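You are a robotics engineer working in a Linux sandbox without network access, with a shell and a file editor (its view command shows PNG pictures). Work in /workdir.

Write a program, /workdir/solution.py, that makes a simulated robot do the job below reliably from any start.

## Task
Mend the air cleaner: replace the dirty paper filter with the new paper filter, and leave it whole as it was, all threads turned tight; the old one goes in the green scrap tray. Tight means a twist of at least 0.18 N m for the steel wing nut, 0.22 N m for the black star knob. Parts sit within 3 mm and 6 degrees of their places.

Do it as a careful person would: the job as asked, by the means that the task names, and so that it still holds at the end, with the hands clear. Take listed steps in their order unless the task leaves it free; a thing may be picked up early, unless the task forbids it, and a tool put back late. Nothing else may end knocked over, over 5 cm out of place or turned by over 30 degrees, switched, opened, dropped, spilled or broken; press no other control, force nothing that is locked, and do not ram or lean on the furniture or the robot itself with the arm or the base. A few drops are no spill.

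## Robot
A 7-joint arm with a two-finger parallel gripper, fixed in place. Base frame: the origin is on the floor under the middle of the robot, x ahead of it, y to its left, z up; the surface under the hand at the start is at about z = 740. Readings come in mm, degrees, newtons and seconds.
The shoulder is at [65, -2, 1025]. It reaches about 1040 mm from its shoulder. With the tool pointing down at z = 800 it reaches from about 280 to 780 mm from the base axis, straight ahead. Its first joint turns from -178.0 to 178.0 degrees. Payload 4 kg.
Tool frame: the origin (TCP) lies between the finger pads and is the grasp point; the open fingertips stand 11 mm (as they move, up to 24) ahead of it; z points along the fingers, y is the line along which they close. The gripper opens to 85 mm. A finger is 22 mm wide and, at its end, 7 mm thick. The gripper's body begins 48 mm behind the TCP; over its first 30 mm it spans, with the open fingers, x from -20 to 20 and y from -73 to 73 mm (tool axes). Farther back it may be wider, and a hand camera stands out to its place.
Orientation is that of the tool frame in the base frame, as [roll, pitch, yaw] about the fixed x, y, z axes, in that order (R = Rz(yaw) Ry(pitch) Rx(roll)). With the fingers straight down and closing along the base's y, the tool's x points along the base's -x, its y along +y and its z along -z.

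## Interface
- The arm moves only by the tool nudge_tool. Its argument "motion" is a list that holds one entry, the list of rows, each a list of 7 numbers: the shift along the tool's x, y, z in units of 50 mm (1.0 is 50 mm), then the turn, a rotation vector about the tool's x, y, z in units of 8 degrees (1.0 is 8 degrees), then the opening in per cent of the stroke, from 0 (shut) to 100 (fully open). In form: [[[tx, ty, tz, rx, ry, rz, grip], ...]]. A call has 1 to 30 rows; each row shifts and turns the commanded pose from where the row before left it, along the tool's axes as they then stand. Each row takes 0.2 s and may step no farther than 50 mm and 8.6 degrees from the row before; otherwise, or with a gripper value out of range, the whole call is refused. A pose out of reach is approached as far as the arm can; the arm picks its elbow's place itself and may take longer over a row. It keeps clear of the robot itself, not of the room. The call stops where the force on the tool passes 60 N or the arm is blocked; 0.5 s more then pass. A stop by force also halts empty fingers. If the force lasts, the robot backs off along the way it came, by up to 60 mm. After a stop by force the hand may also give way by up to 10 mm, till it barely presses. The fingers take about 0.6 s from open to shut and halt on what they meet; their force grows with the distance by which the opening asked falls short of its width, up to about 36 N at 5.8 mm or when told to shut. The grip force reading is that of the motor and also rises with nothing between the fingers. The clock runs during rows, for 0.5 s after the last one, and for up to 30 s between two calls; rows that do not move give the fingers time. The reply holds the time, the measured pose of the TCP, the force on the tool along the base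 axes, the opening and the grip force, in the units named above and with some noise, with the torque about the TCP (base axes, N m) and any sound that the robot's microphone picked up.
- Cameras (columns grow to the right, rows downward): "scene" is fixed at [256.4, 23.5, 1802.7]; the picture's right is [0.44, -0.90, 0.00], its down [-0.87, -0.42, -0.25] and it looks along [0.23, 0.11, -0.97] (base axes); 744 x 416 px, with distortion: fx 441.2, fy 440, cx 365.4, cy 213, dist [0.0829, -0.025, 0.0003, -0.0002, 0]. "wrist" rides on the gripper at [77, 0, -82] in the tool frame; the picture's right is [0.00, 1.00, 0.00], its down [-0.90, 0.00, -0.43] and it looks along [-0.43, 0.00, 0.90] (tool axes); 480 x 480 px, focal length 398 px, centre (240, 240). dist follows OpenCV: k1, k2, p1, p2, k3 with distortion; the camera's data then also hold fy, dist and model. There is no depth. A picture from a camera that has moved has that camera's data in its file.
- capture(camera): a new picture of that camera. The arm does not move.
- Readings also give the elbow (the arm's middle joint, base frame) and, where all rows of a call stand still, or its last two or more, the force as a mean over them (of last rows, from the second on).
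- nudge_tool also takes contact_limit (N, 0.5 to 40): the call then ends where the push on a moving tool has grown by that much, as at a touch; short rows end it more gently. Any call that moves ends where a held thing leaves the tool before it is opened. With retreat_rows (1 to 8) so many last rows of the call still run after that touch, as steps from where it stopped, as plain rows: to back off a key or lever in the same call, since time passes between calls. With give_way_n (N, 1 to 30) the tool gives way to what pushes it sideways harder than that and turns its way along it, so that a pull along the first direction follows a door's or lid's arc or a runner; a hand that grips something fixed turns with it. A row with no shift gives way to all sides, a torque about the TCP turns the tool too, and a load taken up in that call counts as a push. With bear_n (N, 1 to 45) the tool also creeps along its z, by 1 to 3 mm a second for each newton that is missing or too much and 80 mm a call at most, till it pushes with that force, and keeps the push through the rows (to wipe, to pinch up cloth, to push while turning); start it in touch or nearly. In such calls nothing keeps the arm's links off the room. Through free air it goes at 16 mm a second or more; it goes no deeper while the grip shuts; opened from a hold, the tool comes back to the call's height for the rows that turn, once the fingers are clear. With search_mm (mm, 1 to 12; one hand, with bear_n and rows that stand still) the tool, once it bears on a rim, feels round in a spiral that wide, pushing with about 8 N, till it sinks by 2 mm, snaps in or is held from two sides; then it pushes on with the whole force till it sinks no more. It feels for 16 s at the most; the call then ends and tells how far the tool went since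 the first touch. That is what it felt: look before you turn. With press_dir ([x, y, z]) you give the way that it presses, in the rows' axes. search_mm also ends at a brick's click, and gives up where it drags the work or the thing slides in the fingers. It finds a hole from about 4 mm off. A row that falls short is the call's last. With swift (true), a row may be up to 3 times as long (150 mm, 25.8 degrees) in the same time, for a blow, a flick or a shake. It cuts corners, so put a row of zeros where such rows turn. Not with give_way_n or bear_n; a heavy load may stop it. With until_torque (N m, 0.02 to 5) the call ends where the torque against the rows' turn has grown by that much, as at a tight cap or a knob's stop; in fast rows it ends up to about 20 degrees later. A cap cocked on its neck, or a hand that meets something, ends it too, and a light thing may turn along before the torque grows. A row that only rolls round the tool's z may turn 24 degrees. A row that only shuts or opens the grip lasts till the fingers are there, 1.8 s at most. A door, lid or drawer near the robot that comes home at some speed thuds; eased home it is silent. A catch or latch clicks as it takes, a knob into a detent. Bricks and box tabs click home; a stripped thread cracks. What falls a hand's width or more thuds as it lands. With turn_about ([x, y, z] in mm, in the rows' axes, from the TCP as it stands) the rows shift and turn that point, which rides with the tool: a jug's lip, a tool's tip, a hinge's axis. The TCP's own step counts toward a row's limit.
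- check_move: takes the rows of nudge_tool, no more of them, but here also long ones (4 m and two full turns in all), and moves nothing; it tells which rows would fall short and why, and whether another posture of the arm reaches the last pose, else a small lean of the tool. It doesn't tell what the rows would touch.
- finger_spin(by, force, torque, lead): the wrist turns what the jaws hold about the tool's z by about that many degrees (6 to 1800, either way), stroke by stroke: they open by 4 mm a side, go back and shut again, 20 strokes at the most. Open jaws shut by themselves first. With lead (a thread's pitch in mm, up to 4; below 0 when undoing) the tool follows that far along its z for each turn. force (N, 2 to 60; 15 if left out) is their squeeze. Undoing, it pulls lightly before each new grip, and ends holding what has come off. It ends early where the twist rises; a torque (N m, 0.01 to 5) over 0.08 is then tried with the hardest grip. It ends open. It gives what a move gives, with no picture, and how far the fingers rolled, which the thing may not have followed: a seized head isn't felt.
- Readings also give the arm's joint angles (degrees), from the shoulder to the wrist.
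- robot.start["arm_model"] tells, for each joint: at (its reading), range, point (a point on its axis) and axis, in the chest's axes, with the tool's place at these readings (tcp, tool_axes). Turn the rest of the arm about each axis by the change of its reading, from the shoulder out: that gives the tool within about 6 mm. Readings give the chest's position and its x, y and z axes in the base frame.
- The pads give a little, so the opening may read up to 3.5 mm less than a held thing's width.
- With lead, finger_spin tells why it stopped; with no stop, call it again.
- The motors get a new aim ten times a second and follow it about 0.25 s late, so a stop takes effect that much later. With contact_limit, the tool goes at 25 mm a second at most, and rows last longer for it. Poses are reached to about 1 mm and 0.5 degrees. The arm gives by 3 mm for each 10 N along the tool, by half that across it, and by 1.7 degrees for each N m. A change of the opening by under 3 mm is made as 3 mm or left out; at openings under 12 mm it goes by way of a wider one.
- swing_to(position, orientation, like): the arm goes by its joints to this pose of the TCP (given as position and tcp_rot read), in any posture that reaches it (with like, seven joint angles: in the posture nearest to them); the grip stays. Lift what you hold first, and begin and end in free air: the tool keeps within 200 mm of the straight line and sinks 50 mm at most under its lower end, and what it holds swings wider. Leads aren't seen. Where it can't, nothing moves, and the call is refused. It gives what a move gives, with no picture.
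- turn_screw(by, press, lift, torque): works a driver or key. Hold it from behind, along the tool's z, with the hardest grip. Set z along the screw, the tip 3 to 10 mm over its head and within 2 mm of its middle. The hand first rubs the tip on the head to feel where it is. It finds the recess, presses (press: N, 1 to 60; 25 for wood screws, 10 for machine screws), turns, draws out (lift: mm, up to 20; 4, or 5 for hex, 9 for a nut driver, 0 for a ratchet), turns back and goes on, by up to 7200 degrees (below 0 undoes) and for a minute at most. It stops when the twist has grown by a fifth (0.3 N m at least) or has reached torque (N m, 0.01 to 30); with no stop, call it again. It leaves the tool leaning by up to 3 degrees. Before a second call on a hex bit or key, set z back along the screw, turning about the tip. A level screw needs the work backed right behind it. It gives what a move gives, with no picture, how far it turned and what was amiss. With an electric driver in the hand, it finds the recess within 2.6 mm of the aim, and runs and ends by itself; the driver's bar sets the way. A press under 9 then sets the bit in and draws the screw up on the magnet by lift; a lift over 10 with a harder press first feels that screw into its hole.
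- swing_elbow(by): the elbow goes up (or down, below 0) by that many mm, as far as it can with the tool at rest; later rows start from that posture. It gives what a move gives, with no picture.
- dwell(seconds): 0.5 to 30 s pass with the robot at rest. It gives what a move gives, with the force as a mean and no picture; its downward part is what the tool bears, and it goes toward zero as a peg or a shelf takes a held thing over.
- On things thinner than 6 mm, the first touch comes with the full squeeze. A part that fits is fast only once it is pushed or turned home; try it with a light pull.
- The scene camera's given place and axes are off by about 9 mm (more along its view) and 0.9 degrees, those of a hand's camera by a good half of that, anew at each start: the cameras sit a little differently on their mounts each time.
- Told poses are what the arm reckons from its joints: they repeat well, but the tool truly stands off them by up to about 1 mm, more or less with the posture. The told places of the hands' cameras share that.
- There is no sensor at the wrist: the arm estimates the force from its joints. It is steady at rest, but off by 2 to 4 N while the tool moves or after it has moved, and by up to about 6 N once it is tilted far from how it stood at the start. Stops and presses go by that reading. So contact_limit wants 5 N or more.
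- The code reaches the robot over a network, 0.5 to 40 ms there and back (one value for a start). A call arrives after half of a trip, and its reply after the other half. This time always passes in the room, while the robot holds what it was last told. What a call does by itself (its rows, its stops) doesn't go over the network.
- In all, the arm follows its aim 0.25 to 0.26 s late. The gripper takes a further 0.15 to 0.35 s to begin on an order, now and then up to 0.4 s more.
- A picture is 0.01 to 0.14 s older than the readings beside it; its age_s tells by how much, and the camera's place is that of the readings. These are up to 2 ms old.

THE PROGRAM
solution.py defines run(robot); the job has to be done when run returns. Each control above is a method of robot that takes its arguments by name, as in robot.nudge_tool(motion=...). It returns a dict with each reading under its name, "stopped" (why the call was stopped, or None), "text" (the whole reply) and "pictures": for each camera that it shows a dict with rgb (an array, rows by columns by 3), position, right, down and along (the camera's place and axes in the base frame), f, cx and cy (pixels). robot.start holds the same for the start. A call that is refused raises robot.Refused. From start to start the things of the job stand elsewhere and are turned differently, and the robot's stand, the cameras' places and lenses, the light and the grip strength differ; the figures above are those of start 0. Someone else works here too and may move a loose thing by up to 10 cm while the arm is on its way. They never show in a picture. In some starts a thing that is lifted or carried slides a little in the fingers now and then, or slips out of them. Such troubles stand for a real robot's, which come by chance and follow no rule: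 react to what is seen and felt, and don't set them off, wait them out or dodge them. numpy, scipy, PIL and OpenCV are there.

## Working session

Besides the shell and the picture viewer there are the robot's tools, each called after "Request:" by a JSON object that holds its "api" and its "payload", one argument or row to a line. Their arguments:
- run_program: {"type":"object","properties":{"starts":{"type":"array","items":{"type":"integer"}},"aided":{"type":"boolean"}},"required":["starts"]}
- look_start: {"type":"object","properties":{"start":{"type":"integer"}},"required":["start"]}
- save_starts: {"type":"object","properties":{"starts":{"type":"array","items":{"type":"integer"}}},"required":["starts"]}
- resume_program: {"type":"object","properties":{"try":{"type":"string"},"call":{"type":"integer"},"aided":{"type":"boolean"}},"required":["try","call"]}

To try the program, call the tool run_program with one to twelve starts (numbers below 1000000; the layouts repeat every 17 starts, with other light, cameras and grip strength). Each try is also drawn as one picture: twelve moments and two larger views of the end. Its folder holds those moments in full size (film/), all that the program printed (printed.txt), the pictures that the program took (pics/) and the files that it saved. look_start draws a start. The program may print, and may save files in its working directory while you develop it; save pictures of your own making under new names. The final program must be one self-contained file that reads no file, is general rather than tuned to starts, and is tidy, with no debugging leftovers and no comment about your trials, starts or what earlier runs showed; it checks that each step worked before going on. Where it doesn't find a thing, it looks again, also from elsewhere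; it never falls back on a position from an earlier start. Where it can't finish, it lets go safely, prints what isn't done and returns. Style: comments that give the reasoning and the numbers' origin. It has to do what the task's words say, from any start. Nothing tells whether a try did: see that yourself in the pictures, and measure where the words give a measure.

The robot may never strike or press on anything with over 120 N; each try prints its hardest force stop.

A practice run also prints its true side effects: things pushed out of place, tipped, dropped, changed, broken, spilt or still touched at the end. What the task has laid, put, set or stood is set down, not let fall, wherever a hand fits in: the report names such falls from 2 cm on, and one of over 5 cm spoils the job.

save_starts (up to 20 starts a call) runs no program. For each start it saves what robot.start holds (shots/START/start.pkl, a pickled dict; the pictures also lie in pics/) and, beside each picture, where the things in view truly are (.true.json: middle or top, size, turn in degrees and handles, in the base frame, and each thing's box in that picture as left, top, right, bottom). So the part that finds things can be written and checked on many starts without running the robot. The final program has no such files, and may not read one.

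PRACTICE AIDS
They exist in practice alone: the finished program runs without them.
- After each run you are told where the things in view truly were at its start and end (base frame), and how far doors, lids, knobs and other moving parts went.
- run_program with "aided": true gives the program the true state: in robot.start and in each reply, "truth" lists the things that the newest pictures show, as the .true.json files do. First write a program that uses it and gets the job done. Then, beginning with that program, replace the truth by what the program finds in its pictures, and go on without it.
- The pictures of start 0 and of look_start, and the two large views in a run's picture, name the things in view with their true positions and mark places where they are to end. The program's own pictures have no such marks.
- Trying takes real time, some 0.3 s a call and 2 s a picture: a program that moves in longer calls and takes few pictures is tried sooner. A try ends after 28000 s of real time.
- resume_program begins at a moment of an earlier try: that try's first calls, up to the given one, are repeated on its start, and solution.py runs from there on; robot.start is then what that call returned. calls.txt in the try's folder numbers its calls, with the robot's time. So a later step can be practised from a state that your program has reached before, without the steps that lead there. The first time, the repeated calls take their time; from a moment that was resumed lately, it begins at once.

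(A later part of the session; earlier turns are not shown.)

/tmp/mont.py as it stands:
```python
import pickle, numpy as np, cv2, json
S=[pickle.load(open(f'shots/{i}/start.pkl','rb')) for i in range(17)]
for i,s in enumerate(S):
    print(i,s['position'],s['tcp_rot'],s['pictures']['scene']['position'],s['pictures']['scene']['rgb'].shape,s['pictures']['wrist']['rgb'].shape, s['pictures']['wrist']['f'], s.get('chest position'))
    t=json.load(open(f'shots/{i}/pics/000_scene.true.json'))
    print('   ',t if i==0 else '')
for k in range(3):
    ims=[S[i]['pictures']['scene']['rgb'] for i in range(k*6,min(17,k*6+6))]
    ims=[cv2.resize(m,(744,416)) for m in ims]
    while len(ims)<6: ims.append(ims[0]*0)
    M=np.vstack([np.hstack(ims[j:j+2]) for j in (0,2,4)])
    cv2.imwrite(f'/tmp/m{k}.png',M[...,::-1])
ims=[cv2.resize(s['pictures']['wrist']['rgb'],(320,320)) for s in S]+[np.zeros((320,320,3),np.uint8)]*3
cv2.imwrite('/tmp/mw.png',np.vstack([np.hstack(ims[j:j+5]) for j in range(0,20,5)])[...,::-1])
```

View /workdir/runs/034_start58/film.png

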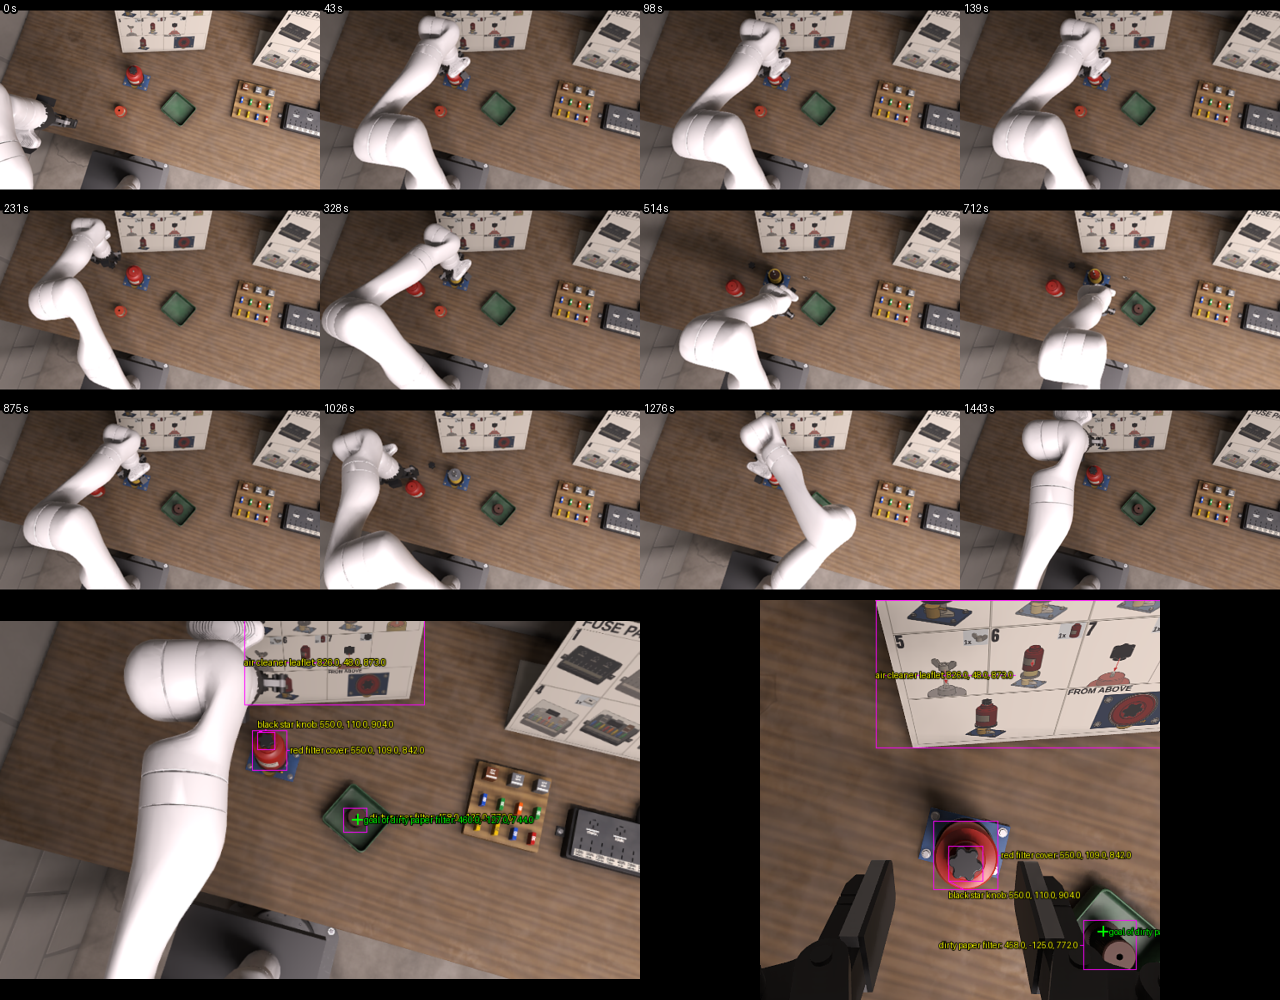

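View /workdir/runs/034_start66/film.png

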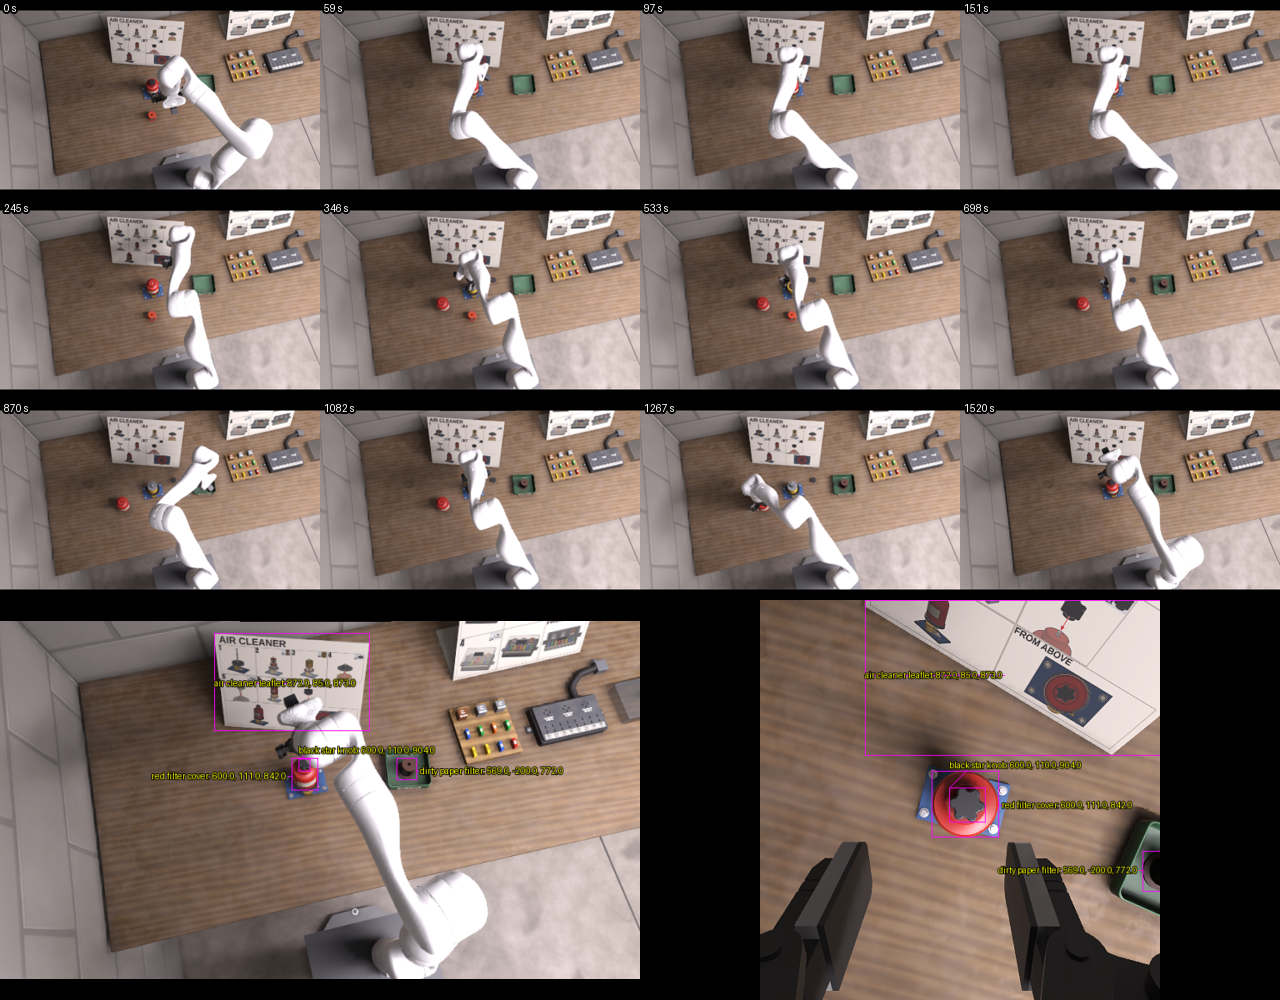

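View /workdir/runs/034_start59/film.png

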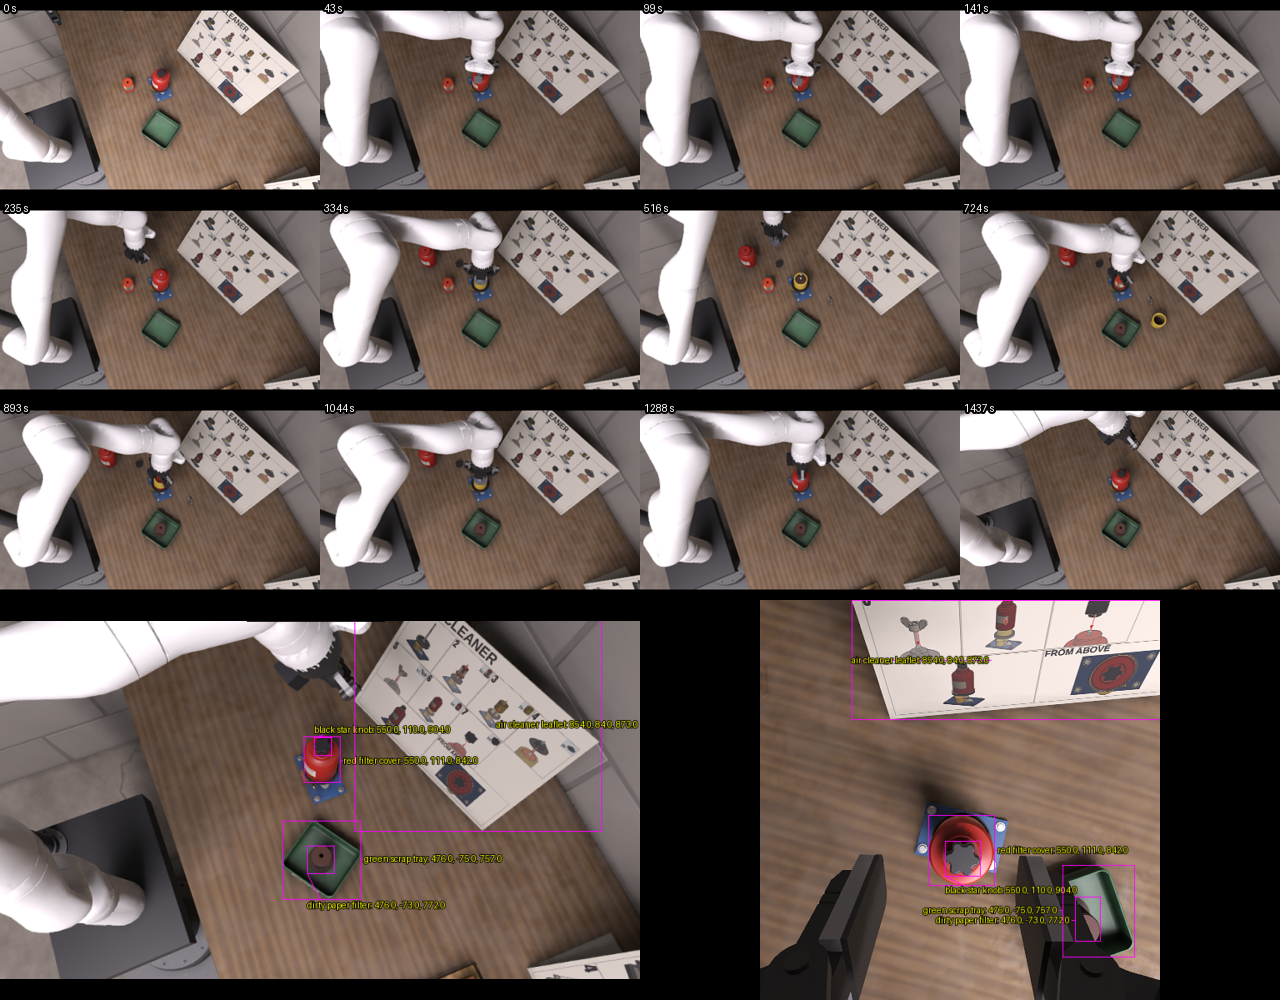

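```bash
cd /workdir && cat dev/src/c_arm.py; ls runs/034_start66/pics | wc -l; ls runs/034_start66/pics | head; cat dev/mont.py
```

```text
# ---------------------------------------------------------------- the arm

class GiveUp(Exception):
    """The job cannot go on."""


class Mishap(Exception):
    """A step went wrong in a way that may be put right: it can be begun again."""


class Arm:
    """Moves in base coordinates. The rows of nudge_tool are steps from the commanded pose,
    so that pose is kept here: `position`, `axes`, and the same as `angles` (yaw, pitch, bank)."""
    STROKE = 85.3
    LINKS = (420.8, 314.4)  # shoulder to elbow and elbow to wrist, from the arm's model
    TOOL_LENGTH = 309.5     # wrist to TCP
    REACH = 728             # shoulder to wrist with the elbow still a little bent

    def __init__(self, robot):
        self.robot, self.reading = robot, robot.start
        self.shoulder = np.array(robot.start["chest position"]) + [60, 0, 0]
        self.opening = robot.start["gripper_width"]
        self.held = None            # the width of the rigid thing that the fingers hold
        self.position, self.axes, self.angles = self.tcp, self.tool, tool_angles(self.tool)
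        self.adrift = False         # whether a stop has left the commanded turn uncertain

    @property
    def tcp(self):
        return np.array(self.reading["position"], float)

    @property
    def tool(self):
        return Rotation.from_euler("xyz", self.reading["tcp_rot"], degrees=True).as_matrix()

    @property
    def yaw(self):
        return self.angles[0]

    @property
    def pitch(self):
        return self.angles[1]

    @property
    def true_yaw(self):
        return nearest(tool_angles(self.tool)[0], 360, self.yaw)

    @property
    def width(self):
        return self.reading["gripper_width"]

    @property
    def empty(self):
        """The thinnest thing to be held, a wing of the nut, reads 3 mm."""
        return self.width < 2

    @property
    def hindrance(self):
        """Why the last move did not arrive; empty if it did. Falling short is not told as a stop."""
        return self.reading["stopped"] or ("out of reach" if "out of reach" in self.reading["text"] else "")

    def at_height(self, z):
        return np.array([*self.position[:2], z])

    def easy_yaw(self, place):
        """The yaw that puts the last joint in the middle of its range: camera on the far side.
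        The joint allows 160 degrees either way from there."""
        return bearing(place[:2] - self.shoulder[:2]) - 180

    def posture(self, position, axes):
        """The joint angles for a pose, with the elbow up and the wrist not turned over."""
        span = position - self.TOOL_LENGTH * axes[:, 2] - self.shoulder
        upper, fore = self.LINKS
        elbow = np.degrees(np.arccos(np.clip((span @ span - upper ** 2 - fore ** 2) / (2 * upper * fore), -1, 1)))
        lean = bearing((span[2], np.hypot(*span[:2]))) - bearing([upper, 0] + polar(fore, elbow))
        forearm = rotation([0, 0, bearing(span)]) @ rotation([0, lean + elbow, 0])
        twist, bend, roll = Rotation.from_matrix(forearm.T @ axes).as_euler("ZYZ", degrees=True)
        return np.array([bearing(span), lean, 0, elbow, -twist, bend, nearest(180 - roll, 360, 0)])

    def reaches(self, position, axes):
        """Whether the joints stay well inside their ranges, and the wrist stays bent:
        on passing through straight it would turn over."""
        elbow, twist, bend, roll = self.posture(position, axes)[3:]
        return 15 < elbow < 138 and abs(twist) < 100 and 15 < bend < 110 and abs(roll) < 145

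    def within_reach(self, position, axes):
        """The position, drawn in toward the robot as far as need be."""
        span = position - self.TOOL_LENGTH * axes[:, 2] - self.shoulder
        excess = np.hypot(*span[:2]) - np.sqrt(self.REACH ** 2 - span[2] ** 2)
        return position - max(excess, 0) * unit(span * [1, 1, 0])

    def above(self, position, axes, z):
        """Where the way out from a position is at least at a height, as far as that is in reach."""
        way = way_out(axes)
        return self.within_reach(position + way * max(z - position[2], 0) / way[2], axes)

    def raised(self, z):
        return self.above(self.position, self.axes, z)

    def passes(self, position, *angles):
        """Whether all poses on the straight way to one are in reach."""
        poses = np.linspace([*self.position, *self.angles], [*position, *angles], 24)[1:-1]
        return all(self.reaches(pose[:3], tool_axes(*pose[3:])) for pose in poses)

    def swing(self, position, *angles):
        """Go to a pose by the joints, ending in the plain posture. The tool may sag by 50 mm on the way."""
        origin, axes = (self.position, self.axes, self.angles), tool_axes(*angles)
        orientation = Rotation.from_matrix(axes).as_euler("xyz", degrees=True)
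        try:
            self.reading = self.robot.swing_to(position=position.tolist(), orientation=orientation.tolist(),
                                               like=self.posture(position, axes).tolist())
        except self.robot.Refused as refusal:
            raise Mishap(f"a swing was refused: {refusal}") from refusal
        self.position, self.axes, self.angles, self.adrift = position, axes, angles, False
        if self.take_stock(*origin):
            raise Mishap(f"a swing did not arrive: {self.hindrance}")

    def settle(self):
        """Each roll takes the elbow a little to the side, and in the end a joint would reach its
        stop. And a degree of error in the commanded turn would send a long move 5 mm astray.
        So raise the elbow again, and make the pose exact by a swing to where the tool already is."""
        if abs(self.reading["joint angles"][2]) > 35:
            self.reading, self.adrift = self.robot.swing_elbow(by=400), True
        if self.adrift and self.reaches(self.position, self.axes):
            self.swing(self.position, *self.angles)

    def row(self, position, angles):
        """The row that steps to a pose. The robot rounds rows to 0.1 mm and 0.01 degrees;
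        doing so here lets the next row make up for it."""
        shift = np.round(self.axes.T @ (position - self.position), 1)
        turn = Rotation.from_matrix(self.axes.T @ tool_axes(*angles)).as_rotvec(degrees=True)
        if abs(turn[2]) > 8.5:      # only a pure roll may be that long
            shift[:], turn[:2] = 0, 0
        elif np.linalg.norm(turn) > 8.5:
            turn = 8.5 * unit(turn)
        turn = np.round(turn, 2)
        self.position, self.axes, self.angles = self.position + self.axes @ shift, self.axes @ rotation(turn), angles
        return [*(shift / 50).tolist(), *(turn / 8).tolist(), 100 * self.opening / self.STROKE]

    def follow(self, poses, **limits):
        """Go through up to 30 poses (position and angles), one row each. Gives the reason of a stop."""
        origin = self.position, self.axes, self.angles
        try:
            self.reading = self.robot.nudge_tool(motion=[[self.row(pose[:3], pose[3:]) for pose in poses]], **limits)
        except self.robot.Refused as refusal:
            self.position, self.axes, self.angles = origin
            raise Mishap(f"a move was refused: {refusal}") from refusal
        return self.take_stock(*origin)

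    def take_stock(self, position, axes, angles):
        """See what came of a move that began at the given pose. After a stop the commanded pose
        lies on the rows' line, as far as the tool got, or, as the reply tells, at the measured pose.
        A tool that is farther off the line than it ever lags has given way, and stays there."""
        if self.hindrance:
            line = unit(self.position - position)
            got_to = position + line * ((self.tcp - position) @ line)
            on_line = "row's line" in self.hindrance and np.linalg.norm(got_to - self.tcp) < 2.5
            self.position = got_to if on_line else self.tcp
            if not on_line or not np.allclose(axes, self.axes, atol=2e-3):
                yaw, *slant = tool_angles(self.tool)
                slant = np.where(np.isclose(angles[1:], self.angles[1:]), self.angles[1:], slant)
                self.angles = (nearest(yaw, 360, (angles[0] + self.yaw) / 2), *slant)
                self.axes, self.adrift = self.tool, True
        if self.held and (self.empty or self.width < self.held - 6 or "left the tool" in self.hindrance):
            raise Mishap("it slipped from the fingers")
        return self.hindrance

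    def move(self, position=None, yaw=None, pitch=None, bank=None, stride=40.0, sweep=8.0, **limits):
        """A straight move, in rows of at most `stride` mm and `sweep` degrees (0.2 s each); what is
        not given stays. False if the arm was stopped. The nipped foam is held so lightly that it
        is often reported as having left the tool; such stops are passed over."""
        goal = np.hstack([now if wanted is None else wanted
                          for now, wanted in zip((self.position, *self.angles), (position, yaw, pitch, bank))])
        for _ in range(20):
            here = np.array([*self.position, *self.angles])
            way = goal - here
            count = int(np.ceil(max(np.linalg.norm(way[:3]) / stride, np.linalg.norm(way[3:]) / sweep, 0.5)))
            stopped = self.follow(here + way * np.arange(1, count + 1)[:30, None] / count, **limits)
            if not stopped and count <= 30:
                return True
            if stopped and "left the tool" not in stopped:
                break
        return False

    def go(self, *pose, **options):
        """A move through free air, which has to arrive."""
        if not self.move(*pose, **options):
            raise Mishap(f"a move did not arrive: {self.hindrance}")

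    def roll(self, yaw, sweep=13.0, **limits):
        """Turn about the upright tool's own axis. Faster rows would fling the elbow about."""
        return self.move(yaw=yaw, sweep=sweep, **limits)

    def feel(self, position, stride=1.5, pitch=None):
        """A slow move that ends at a touch of 6 N. A stop comes 0.25 s late and the arm is as
        stiff as 3.3 N/mm, so 1.5 mm rows add some 6 N more. True if nothing was met. Stretched
        out, the arm reads forces too low; a touch then shows as the tool lagging behind."""
        arrived = self.move(position, pitch=pitch, stride=stride, sweep=1.5, contact_limit=6.0)
        return arrived and np.linalg.norm(self.tcp - position) < 3

    def probe(self, position, stride, pitch=None):
        """As feel(), but a touch counts only if a second try ends at the same place,
        since the force reading sometimes jumps in free air."""
        for _ in range(5):
            before = self.tcp
            if self.feel(position, stride, pitch):
                return True
            if np.linalg.norm(self.tcp - before) < 1.5:
                break
        return False

    def sink(self, position, stride=5.0):
        """A move down to where nothing should be in the way."""
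        if not self.probe(position, stride):
            raise Mishap("something was in the hand's way")

    def relax(self):
        """Stop pushing down."""
        self.move(self.at_height(max(self.position[2], self.tcp[2])))

    def pause(self, seconds):
        self.follow([np.array([*self.position, *self.angles])] * round(seconds / 0.2))

    def grip(self, opening):
        self.opening, self.held = float(min(opening, self.STROKE)), None
        self.move()
304
000_scene.json
000_scene.png
000_wrist.json
000_wrist.png
005_wrist.json
005_wrist.png
007_wrist.json
007_wrist.png
010_wrist.json
010_wrist.png
import sys,cv2,numpy as np
out=sys.argv[1]; cols=int(sys.argv[2]); size=int(sys.argv[3]); fs=sys.argv[4:]
ims=[]
for f in fs:
    m=cv2.imread(f)
    if 'wrist' in f: m=m[::-1,::-1].copy()
    h,w=m.shape[:2]; s=size/max(h,w); m=cv2.resize(m,None,fx=s,fy=s,interpolation=cv2.INTER_CUBIC)
    c=np.zeros((size,size,3),np.uint8); c[:m.shape[0],:m.shape[1]]=m[:size,:size]
    cv2.putText(c,f.split('/')[-1][:14],(3,14),0,0.5,(0,255,255),1); ims.append(c)
while len(ims)%cols: ims.append(ims[0]*0)
cv2.imwrite(out,np.vstack([np.hstack(ims[i:i+cols]) for i in range(0,len(ims),cols)]))
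```

```bash
cd /workdir && sed -n 1,400p dev/src/e_job.py
```

```text
# ---------------------------------------------------------------- the job

@dataclass
class Grasp:
    """How a part sits in the hand."""
    part: Part
    offset: np.ndarray      # its foot in the tool frame
    level: float            # the hand's pitch at which it is upright
    turn: float             # its yaw against the hand's

    def pose(self, position, yaw, pitch):
        axes = tool_axes(yaw, pitch)
        return Pose(position + axes @ self.offset, yaw + self.turn, (self.level - pitch) * axes[:, 1])

    def hand_for(self, place, yaw, pitch):
        """The TCP position at which the part rests on a place."""
        return place - self.part.shape.support(self.pose(np.zeros(3), yaw, pitch))


class Job:
    # Radius and bearing of the TCP for the overview pictures. The first three cover the space
    # ahead of the robot, the others are for things not found there.
    LOOKOUTS = [polar(*place) for place in ((585, 12), (585, -20), (585, 44), (420, 35), (420, -10),
                                            (700, 25), (700, -5), (560, 72), (560, -50))]
    DOWNWARD = -25.0            # the pitch at which the camera looks straight down
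    PITCHES = (-78, 35)         # beyond these the wrist or the camera gets to the bench first
    HIGH = 265                  # the TCP height at which even the held cover passes over the stud
    NOMINAL_BENCH = 740.0       # from the robot's description; measured by touch later
    # The camera looks at a held part along (-0.6, 0, 1) in the tool frame, and tells distance that
    # way less well. This weighs a seen shift across the view, in millimetres of sliding down; good to 2.
    ACROSS_VIEW = np.array([1 / 0.6, 0, 1])
    # Sideways steps with which a hole is felt for; 0.6 mm is about the play on the stud.
    SPIRAL = [np.zeros(2)] * 2 + [polar(radius, angle) for radius in (0.6, 1.2, 1.9)
                                  for angle in (0, 180, 90, 270, 45, 225, 135, 315)]

    def __init__(self, robot):
        self.robot = robot
        self.arm = Arm(robot)
        self.camera, self.bench = Camera(), Bench(self.NOMINAL_BENCH)
        self.grasp = None
        self.label = 0.0                # the way the cover's label faced at the start
        self.last_found = np.zeros(3)   # where a lost part was last found
        self.steps = [("find the cleaner, the new filter and the tray", self.prepare, None)]
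        self.steps += [(f"take off the {part.name}", self.remove, part) for part in STACK[::-1]]
        self.steps += [("scrap the dirty filter", self.scrap, DIRTY)]
        self.steps += [(f"fit the {part.name}", self.install, part) for part in (NEW, *STACK)]
        self.steps += [("see that the dirty filter is still in the tray", self.scrap, DIRTY)]

    # ---- getting about

    def travel_height(self, pitch):
        """The TCP height at which the fingers, or what they hold, pass over the cleaner."""
        hanging = [self.grasp.hand_for(np.zeros(3), 0.0, p)[2] for p in (pitch, 0.0, self.arm.pitch) if self.grasp]
        return self.bench.height + STUD_TOP + 20 + max([38, *hanging])

    def travel(self, place, yaw, pitch=0.0, bank=0.0, height=0.0):
        """Go up, and then across to a place, at least at the travel height. Where the straight
        way is too much for the wrist, the hand crosses upright and slants only at the end."""
        arm, safe, stride = self.arm, self.travel_height(pitch), 25 if self.grasp else 40
        if arm.position[2] < safe - 1:
            arm.go(arm.raised(safe), stride=25)
            self.check_foam()
        arm.settle()
        position = np.array([*place[:2], max(safe, self.bench.height + height)])
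        position = arm.within_reach(position, tool_axes(yaw, pitch, bank))
        if not arm.passes(position, yaw, pitch, bank):
            for stop, turn in ((arm.position, arm.yaw), (position, yaw)):
                arm.go(arm.within_reach(stop, tool_axes(turn)), turn, 0.0, 0.0, stride=stride)
        arm.go(position, yaw, pitch, bank, stride=stride)
        self.check_foam()

    def choose_hand(self, part, opening, options):
        """Of options (cost, position, yaw, pitch and perhaps bank), the one that leaves the hand
        most room for its cost. The last stretch down to the part has to be straight."""
        arm, bench, choices = self.arm, self.bench, []
        obstacles = bench.obstacles(part)
        for cost, position, yaw, *slant in options:
            easy, axes = arm.easy_yaw(position), tool_axes(yaw, *slant)
            yaw = nearest(yaw, 360, easy)
            way = [arm.above(position, axes, bench.height + self.HIGH),
                   position + (part.shape.height + 20) * way_out(axes), position]
            if abs(yaw - easy) < 160 and all(arm.reaches(point, axes) for point in way):
                gap = bench.clearance(obstacles, position, axes, opening)
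                choices.append((cost + 0.03 * abs(yaw - easy) - min(gap, 20, 10 * gap), position, yaw, *slant))
        if not choices:
            raise Mishap(f"the hand has no place in reach for the {part.name}")
        return min(choices, key=lambda choice: choice[0])[1:]

    # ---- looking

    def look(self, hide_held=True):
        picture = Picture({**self.arm.reading, **self.robot.capture(camera="wrist")}, self.camera)
        if self.grasp and hide_held:
            picture.hide(self.grasp.part.shape, self.held_pose())
        return picture

    def lookout(self, place):
        """A picture straight down from high above."""
        self.travel(place, self.arm.easy_yaw(place), self.DOWNWARD, height=400)
        return self.look()

    def look_round(self, position):
        """Pictures from four sides, with the hand upright at a position."""
        easy, pictures = self.arm.easy_yaw(position), []
        for side in (135, 45, -45, -135):
            self.arm.go(position, easy + side, 0.0)
            pictures.append(self.look())
        return pictures

    def look_at(self, place, height):
        """Pictures of a place on the bench from four sides. Where the upright hand cannot
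        get over it, it points there from four sides that are all toward the robot."""
        easy, pictures = self.arm.easy_yaw(place), []
        if self.arm.reaches(place + height * UP, tool_axes(easy)):
            self.travel(place, easy, height=height)
            return self.look_round(self.arm.position)
        for yaw in easy + np.array([60, 20, -20, -60]):
            self.travel(place[:2] + polar(height * np.tan(np.radians(32)), yaw), yaw, -32.0, height=height)
            pictures.append(self.look())
        return pictures

    def prepare(self, _):
        self.camera, self.bench = Camera(), Bench(self.NOMINAL_BENCH)
        self.survey()
        self.calibrate()

    def survey(self):
        """Find the cleaner, the new filter and the tray, and map the bare bench."""
        arm, bench = self.arm, self.bench
        arm.grip(85)
        # The arm may start in the mirror posture, from which the first joint would run into its stop.
        start = np.array([*0.8 * self.LOOKOUTS[0], bench.height + 400])
        arm.swing(start, arm.easy_yaw(start), 0.0, 0.0)
        pictures = [self.lookout(place) for place in self.LOOKOUTS[:3]]
        # Wood fills most of these pictures, so their commonest chroma is the wood's.
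        chroma = np.vstack([p.chroma[~p.covered][::23] for p in pictures])
        wood = np.median(chroma, 0)
        for _ in range(10):
            wood = chroma[np.linalg.norm(chroma - wood, axis=1) < 0.1].mean(0)
        self.camera.wood = wood
        bench.stud = self.spot(CLEANER, "air cleaner", pictures)
        for part in (NEW, TRAY):
            bench.loose[part] = self.spot(part.shape, part.name, pictures)
        for picture in pictures:
            bench.note(picture)

    def spot(self, shape, name, pictures):
        """Find a shape standing on the bench in overview pictures, taking more as needed."""
        def best_in(picture):
            return picture.find(shape, Pose(np.array([*picture.eye[:2], self.bench.height])), 375)

        pose = best(map(best_in, pictures))
        while pose.score < SURE:
            if len(pictures) == len(self.LOOKOUTS):
                raise Mishap(f"the {name} was not found")
            pictures.append(self.lookout(self.LOOKOUTS[len(pictures)]))
            pose = best_in(pictures[-1])
        return pose

    def calibrate(self):
        """Find the stud's axis and the camera's true mount together. Seen from four sides, the
        cleaner seems to wander by the mount's error; a touch on the knob fixes the height."""
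        arm, bench, camera = self.arm, self.bench, self.camera
        pictures = self.look_round(bench.on_stud(232))
        seen = [p.find(CLEANER, bench.stud, 25, bench.stud.yaw + np.array([-5, 0, 5]), height=8, sideways=10)
                for p in pictures]
        good = [(p, pose) for p, pose in zip(pictures, seen) if pose.score > 0.4]
        if len(good) < 3:
            raise Mishap("the cleaner was not seen well enough from close by")
        # Each sighting is the true foot less the mount's shift; the last rows keep that shift small.
        rows = [np.c_[np.eye(3), -p.told_axes] for p, _ in good] + [np.c_[np.zeros((3, 3)), 0.05 * np.eye(3)]]
        feet = [pose.foot for _, pose in good] + [np.zeros(3)]
        solution = np.linalg.lstsq(np.vstack(rows), np.concatenate(feet), rcond=None)[0]
        bench.stud, camera.mount[:3] = Pose(solution[:3], np.median([pose.yaw for _, pose in good])), solution[3:]
        self.adjust(pictures, height=3.0)

        arm.grip(0)
        top = bench.on_stud(KNOB.seat + KNOB.shape.height + fingertip(0))
        arm.go(top + 16 * UP)
        if arm.probe(top - 22 * UP, stride=1.0):
            raise Mishap("the knob was not where it was seen")
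        lift = arm.tcp[2] - top[2]
        bench.stud = Pose(bench.stud.foot + lift * UP, bench.stud.yaw)
        camera.mount[:3] += lift * pictures[0].told_axes[2]
        arm.go(arm.at_height(arm.tcp[2] + 10))
        arm.grip(85)

        camera.margin = 2.0
        close = self.look_round(bench.on_stud(KNOB.seat + KNOB.hold + 8))
        knob_yaw = self.adjust(pictures + close, height=0.01)
        camera.margin, bench.height = 1.0, bench.stud.foot[2]
        for pose in bench.loose.values():
            pose.foot[2] = bench.height
        self.label = label_bearing(close, bench.on_stud(COVER.seat))
        for part in (DIRTY, *STACK):
            bench.stack(part, Pose(bench.on_stud(part.seat), {KNOB: knob_yaw, COVER: self.label}.get(part, 0.0)))

    def adjust(self, pictures, height):
        """Fit the mount and the cleaner's pose to pictures of the closed cleaner. Gives the knob's yaw."""
        bench = self.bench
        knob = best(p.find(KNOB.shape, Pose(bench.on_stud(KNOB.seat)), 6) for p in pictures[-2:])

        def posed(x):
            self.camera.mount, bench.stud = x[:6].copy(), Pose(x[6:9], x[9])
            shapes = [(CLEANER, bench.stud), (KNOB.shape, Pose(bench.on_stud(KNOB.seat), x[10]))]
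            return [(picture, *shape) for picture in pictures for shape in shapes]

        start = [*self.camera.mount, *bench.stud.foot, bench.stud.yaw, knob.yaw]
        x = fit(posed, start, [3, 3, 3, 1, 1, 1, 5, 5, height, 3, 3], reaches=(5, 4, 3, 2, 1.5))
        if np.median([picture.score(shape, pose) for picture, shape, pose in posed(x)]) < SURE:
            raise Mishap("the camera could not be calibrated on the cleaner")
        return x[10]

    def locate(self, part):
        """Bring a loose part's pose up to date. It may have been pushed by 10 cm, and if it is
        not in view, it is looked for from higher up and from either side."""
        known, picture = self.bench.loose[part], self.look()
        pose = picture.find(part.shape, known, 8)
        if pose.score < SURE + 0.1:
            pose = best([pose, picture.find(part.shape, known, 125)])
        for shift in ((-60, 0), (-60, 110), (-60, -110)):
            if pose.score < SURE:
                pose = self.lookout(known.foot[:2] + shift).find(part.shape, known, 125)
        if pose.score < SURE:
            raise Mishap(f"the {part.name} was not found where it stood")
        self.bench.stand(part, pose)
        return pose

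    def sight(self, part):
        """Hover over the stud and fit a part there. Gives the height of its foot."""
        arm, bench = self.arm, self.bench
        known = bench.stacked[part]
        place = bench.on_stud(max(known.foot[2] - bench.height + part.hold + 35, STUD_TOP + 30))
        if apart(arm.position, place) > 15:
            self.travel(place, arm.easy_yaw(place))
        arm.go(arm.at_height(place[2]), stride=25)
        arm.go(place, pitch=0.0)
        for turn in (0, 70, -70):
            if turn:
                arm.roll(arm.easy_yaw(place) + turn)
            pose = self.look().find(part.shape, known, 2, sideways=0.5, height=1.0)
            if pose.score > SURE and apart(pose.foot, place) < 3:
                bench.stack(part, pose)
                return pose.foot[2] - bench.height
        raise Mishap(f"the {part.name} was not seen on the stud")

    # ---- holding things

    def held_pose(self):
        return self.grasp.pose(self.arm.tcp, self.arm.yaw, self.arm.pitch)

    def close_on(self, part, pose, width=None):
        """Shut the fingers on a part. False if they miss it or a width that is given."""
        arm = self.arm
        arm.grip(FOAM_NIP if part.soft else 0)
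        if part.soft:
            arm.pause(1.6)      # on foam the fingers overshoot, and hold only once they have settled
        elif arm.empty or width and abs(arm.width - width) > 3:
            arm.grip(part.opening)
            return False
        # The jaws centre the part along their closing line.
        offset, axes = arm.tool.T @ (pose.foot - arm.tcp) * [1, 0, 1], arm.axes.T @ pose.axes
        level = bearing((-axes[2, 2], -axes[0, 2]))
        self.grasp = Grasp(part, offset, level, bearing(tool_axes(0.0, level) @ axes[:, 0]))
        arm.held = None if part.soft else arm.width
        return True

    def check_foam(self):
        """The fingers cannot tell whether they still hold the nipped foam, but the camera can."""
        if self.grasp and self.grasp.part.soft:
            if self.look(hide_held=False).coloured(FOAM.shape, self.held_pose())[0] < 0.35:
                self.grasp = None
                raise Mishap("it slipped from the fingers")

    def let_go(self, opening=0.0):
        """Gives the pose in which the part was left."""
        pose = self.held_pose()
        self.arm.grip(max(opening, self.grasp.part.opening))
        self.grasp = None
        return pose

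    def grip_point(self, part, pose, axes):
        """The TCP position from which the middle of the pads, 8 mm behind the tips, takes a part at
        the usual place along its axis, or at its widest if it is upside down; drawn back as far as
        the palm and the fingertips need."""
        tip, shape = fingertip(part.width), part.shape
        along = (FOAM_DEEP_HOLD if part.soft else part.hold) - tip + 8
        if pose.lean > 120:
            radii, heights = shape.profile.T
            tip, along = fingertip(2 * radii.max()), heights[radii == radii.max()].mean()
        position, cloud = pose.to_base(along * UP) - (tip - 8) * axes[:, 2], pose.to_base(shape.cloud)
        lowest = position[2] - abs(axes[2]) @ [11, part.opening / 2 + 7, tip]
        return position - axes[:, 2] * max(0, ((position - cloud) @ axes[:, 2]).max() - 44,
                                           (lowest - cloud[:, 2].min() - 2) / axes[2, 2])

    def pick(self, part):
        """Take a part that stands loose. It is looked at from far, from near and between the
        fingers, and the approach begins again whenever it has moved."""
        arm, bench = self.arm, self.bench
        period = part.shape.period
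        arm.grip(part.opening)
        for _ in range(6):
            pose = bench.loose[part]
            position, yaw, pitch = self.choose_hand(part, part.opening, [
                (max(-0.4 * pitch, pitch), self.grip_point(part, pose, tool_axes(yaw, pitch)), yaw, pitch)
                for yaw in pose.yaw + part.across + np.arange(0, 360, period or 15) for pitch in range(-32, 25, 8)])
            self.travel(position, yaw, pitch)
            for room in (45, 32):
                hand, before, pose = arm.position, pose, self.locate(part)
                if apart(before.foot, pose.foot) > 10 or apart(hand, arm.position) > 1:
                    break
                yaw = nearest(pose.yaw + part.across, period, yaw) if period else yaw
                position = self.grip_point(part, pose, tool_axes(yaw, pitch))
                arm.go(arm.above(position, tool_axes(yaw, pitch), hand[2]), yaw)
                arm.sink(np.array([*position[:2], pose.foot[2] + part.shape.height + room]))
            else:
                if arm.probe(position, stride=3.0):
                    pose = self.look().find(part.shape, pose, 5, [pose.yaw])
                    there = pose.score > SURE and apart(self.grip_point(part, pose, arm.axes), arm.tcp) < 2.5
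                    if there and self.close_on(part, pose, part.width):
                        del bench.loose[part]
                        return
        raise Mishap(f"the {part.name} could not be picked up")

    def set_down(self, place, yaw, pitch):
        """Lower the held part till it is felt to stand, let go, and see where it stands."""
        arm, part = self.arm, self.grasp.part
        position = self.grasp.hand_for(place, yaw, pitch)
        self.travel(position, yaw, pitch)
        arm.sink(position + 20 * UP)
        # The foam gives before a touch is felt, so it goes by its height alone.
        arm.probe(position - (0.5 if part.soft else 10.0) * UP, stride=1.0)
        arm.relax()
        pose = self.let_go(85 if abs(pitch) > 1 else 0)
        self.bench.loose[part] = Pose(np.array([*part.shape.support(pose)[:2], place[2]]), pose.yaw)
        arm.go(arm.at_height(place[2] + part.shape.height + 45), stride=15)
        self.locate(part)

    def park(self):
        """Stand the held part on a free patch of the bench, as nearly upright as the hand allows."""
        arm, bench, grasp, part = self.arm, self.bench, self.grasp, self.grasp.part
        pitches = np.unique(np.clip(grasp.level, self.PITCHES[0] + np.array([0, 8, 16]), self.PITCHES[1]))
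        for _ in range(5):
            position, yaw, pitch = self.choose_hand(part, part.opening, [
                (0.1 * cost + 2 * abs(pitch - grasp.level), grasp.hand_for(spot, yaw, pitch), yaw, pitch)
                for (spot, cost), pitch in product(bench.free_spots(part, arm.shoulder), pitches)
                for yaw in arm.easy_yaw(spot) + np.arange(-120, 121, 30)])
            spot = position - grasp.hand_for(np.zeros(3), yaw, pitch)
            # Something may have been put there. From 50 mm short of it, the camera sees past the held part.
            self.travel(spot[:2] + polar(50, yaw), yaw, pitch)
            if bench.still_free(self.look(), spot, part.shape.radius + 30):
                return self.set_down(spot, yaw, pitch)
        raise GiveUp(f"there is no free place for the {part.name}")

    def see_held(self):
        """Where the held part's foot shows in the tool frame; it may have slid by some millimetres.
        If it is not made out, it is taken to sit as it was gripped."""
        picture, known = self.look(hide_held=False), self.held_pose()
        fits = [picture.refine(self.grasp.part.shape, Pose(known.foot - slid * UP, known.yaw), height=2.0, sideways=2.0)
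                for slid in (0, -3, 3, -6, 6, -9, 9, 12)]
        seen = fits[0] if fits[0].score > best(fits).score - 0.05 else best(fits)
        return picture.tool.T @ ((seen if seen.score > SURE else known).foot - picture.tcp)

    # ---- work at the stud

    def grip_on_stud(self, part, yaw=None):
        arm, bench = self.arm, self.bench
        arm.grip(part.opening)
        height = self.sight(part)
        height = part.seat if abs(height - part.seat) < 2.5 else height
        pose = Pose(bench.on_stud(height), bench.stacked[part].yaw)
        if part.lead:
            yaw = nearest(pose.yaw, part.shape.period, arm.easy_yaw(pose.foot) - 45)
        arm.go(pose.foot + (part.shape.height + 32) * UP, yaw)
        arm.sink(pose.foot + part.hold * UP, stride=3.0)
        if part.lead:
            return self.regrip(part, pose, yaw, firm=True)
        seen = self.look().refine(part.shape, pose, sideways=1.0)
        if not self.close_on(part, seen if seen.score > SURE else pose, part.width):
            raise Mishap(f"the {part.name} could not be gripped")

    def slide(self, height):
        """Move the held part along the stud till its foot is at a height. Where its hole catches
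        on the stud's tip or collar, back off and try a little to the side. It also stops short
        if it has slid down in the fingers, which a look then shows."""
        arm, bench, grasp = self.arm, self.bench, self.grasp
        for attempt, shift in enumerate(self.SPIRAL):
            target = grasp.hand_for(bench.on_stud(height) + [*shift, 0], arm.yaw, arm.pitch)
            target[2] = max(target[2], bench.height + LOWEST_HAND)
            arm.move([*target[:2], arm.position[2]])
            if arm.feel(target) or abs(target[2] - arm.tcp[2]) < 3.5:
                return
            arm.move(arm.position + 3.5 * np.sign(arm.tcp[2] - target[2]) * UP)
            if attempt % 4 == 0 and abs(arm.pitch) < 1 and not grasp.part.soft:
                slid = (self.see_held() - grasp.offset) @ self.ACROSS_VIEW
                grasp.offset[2] += slid if slid > 3 else 0
        raise Mishap(f"the {grasp.part.name} is stuck on the stud")
```

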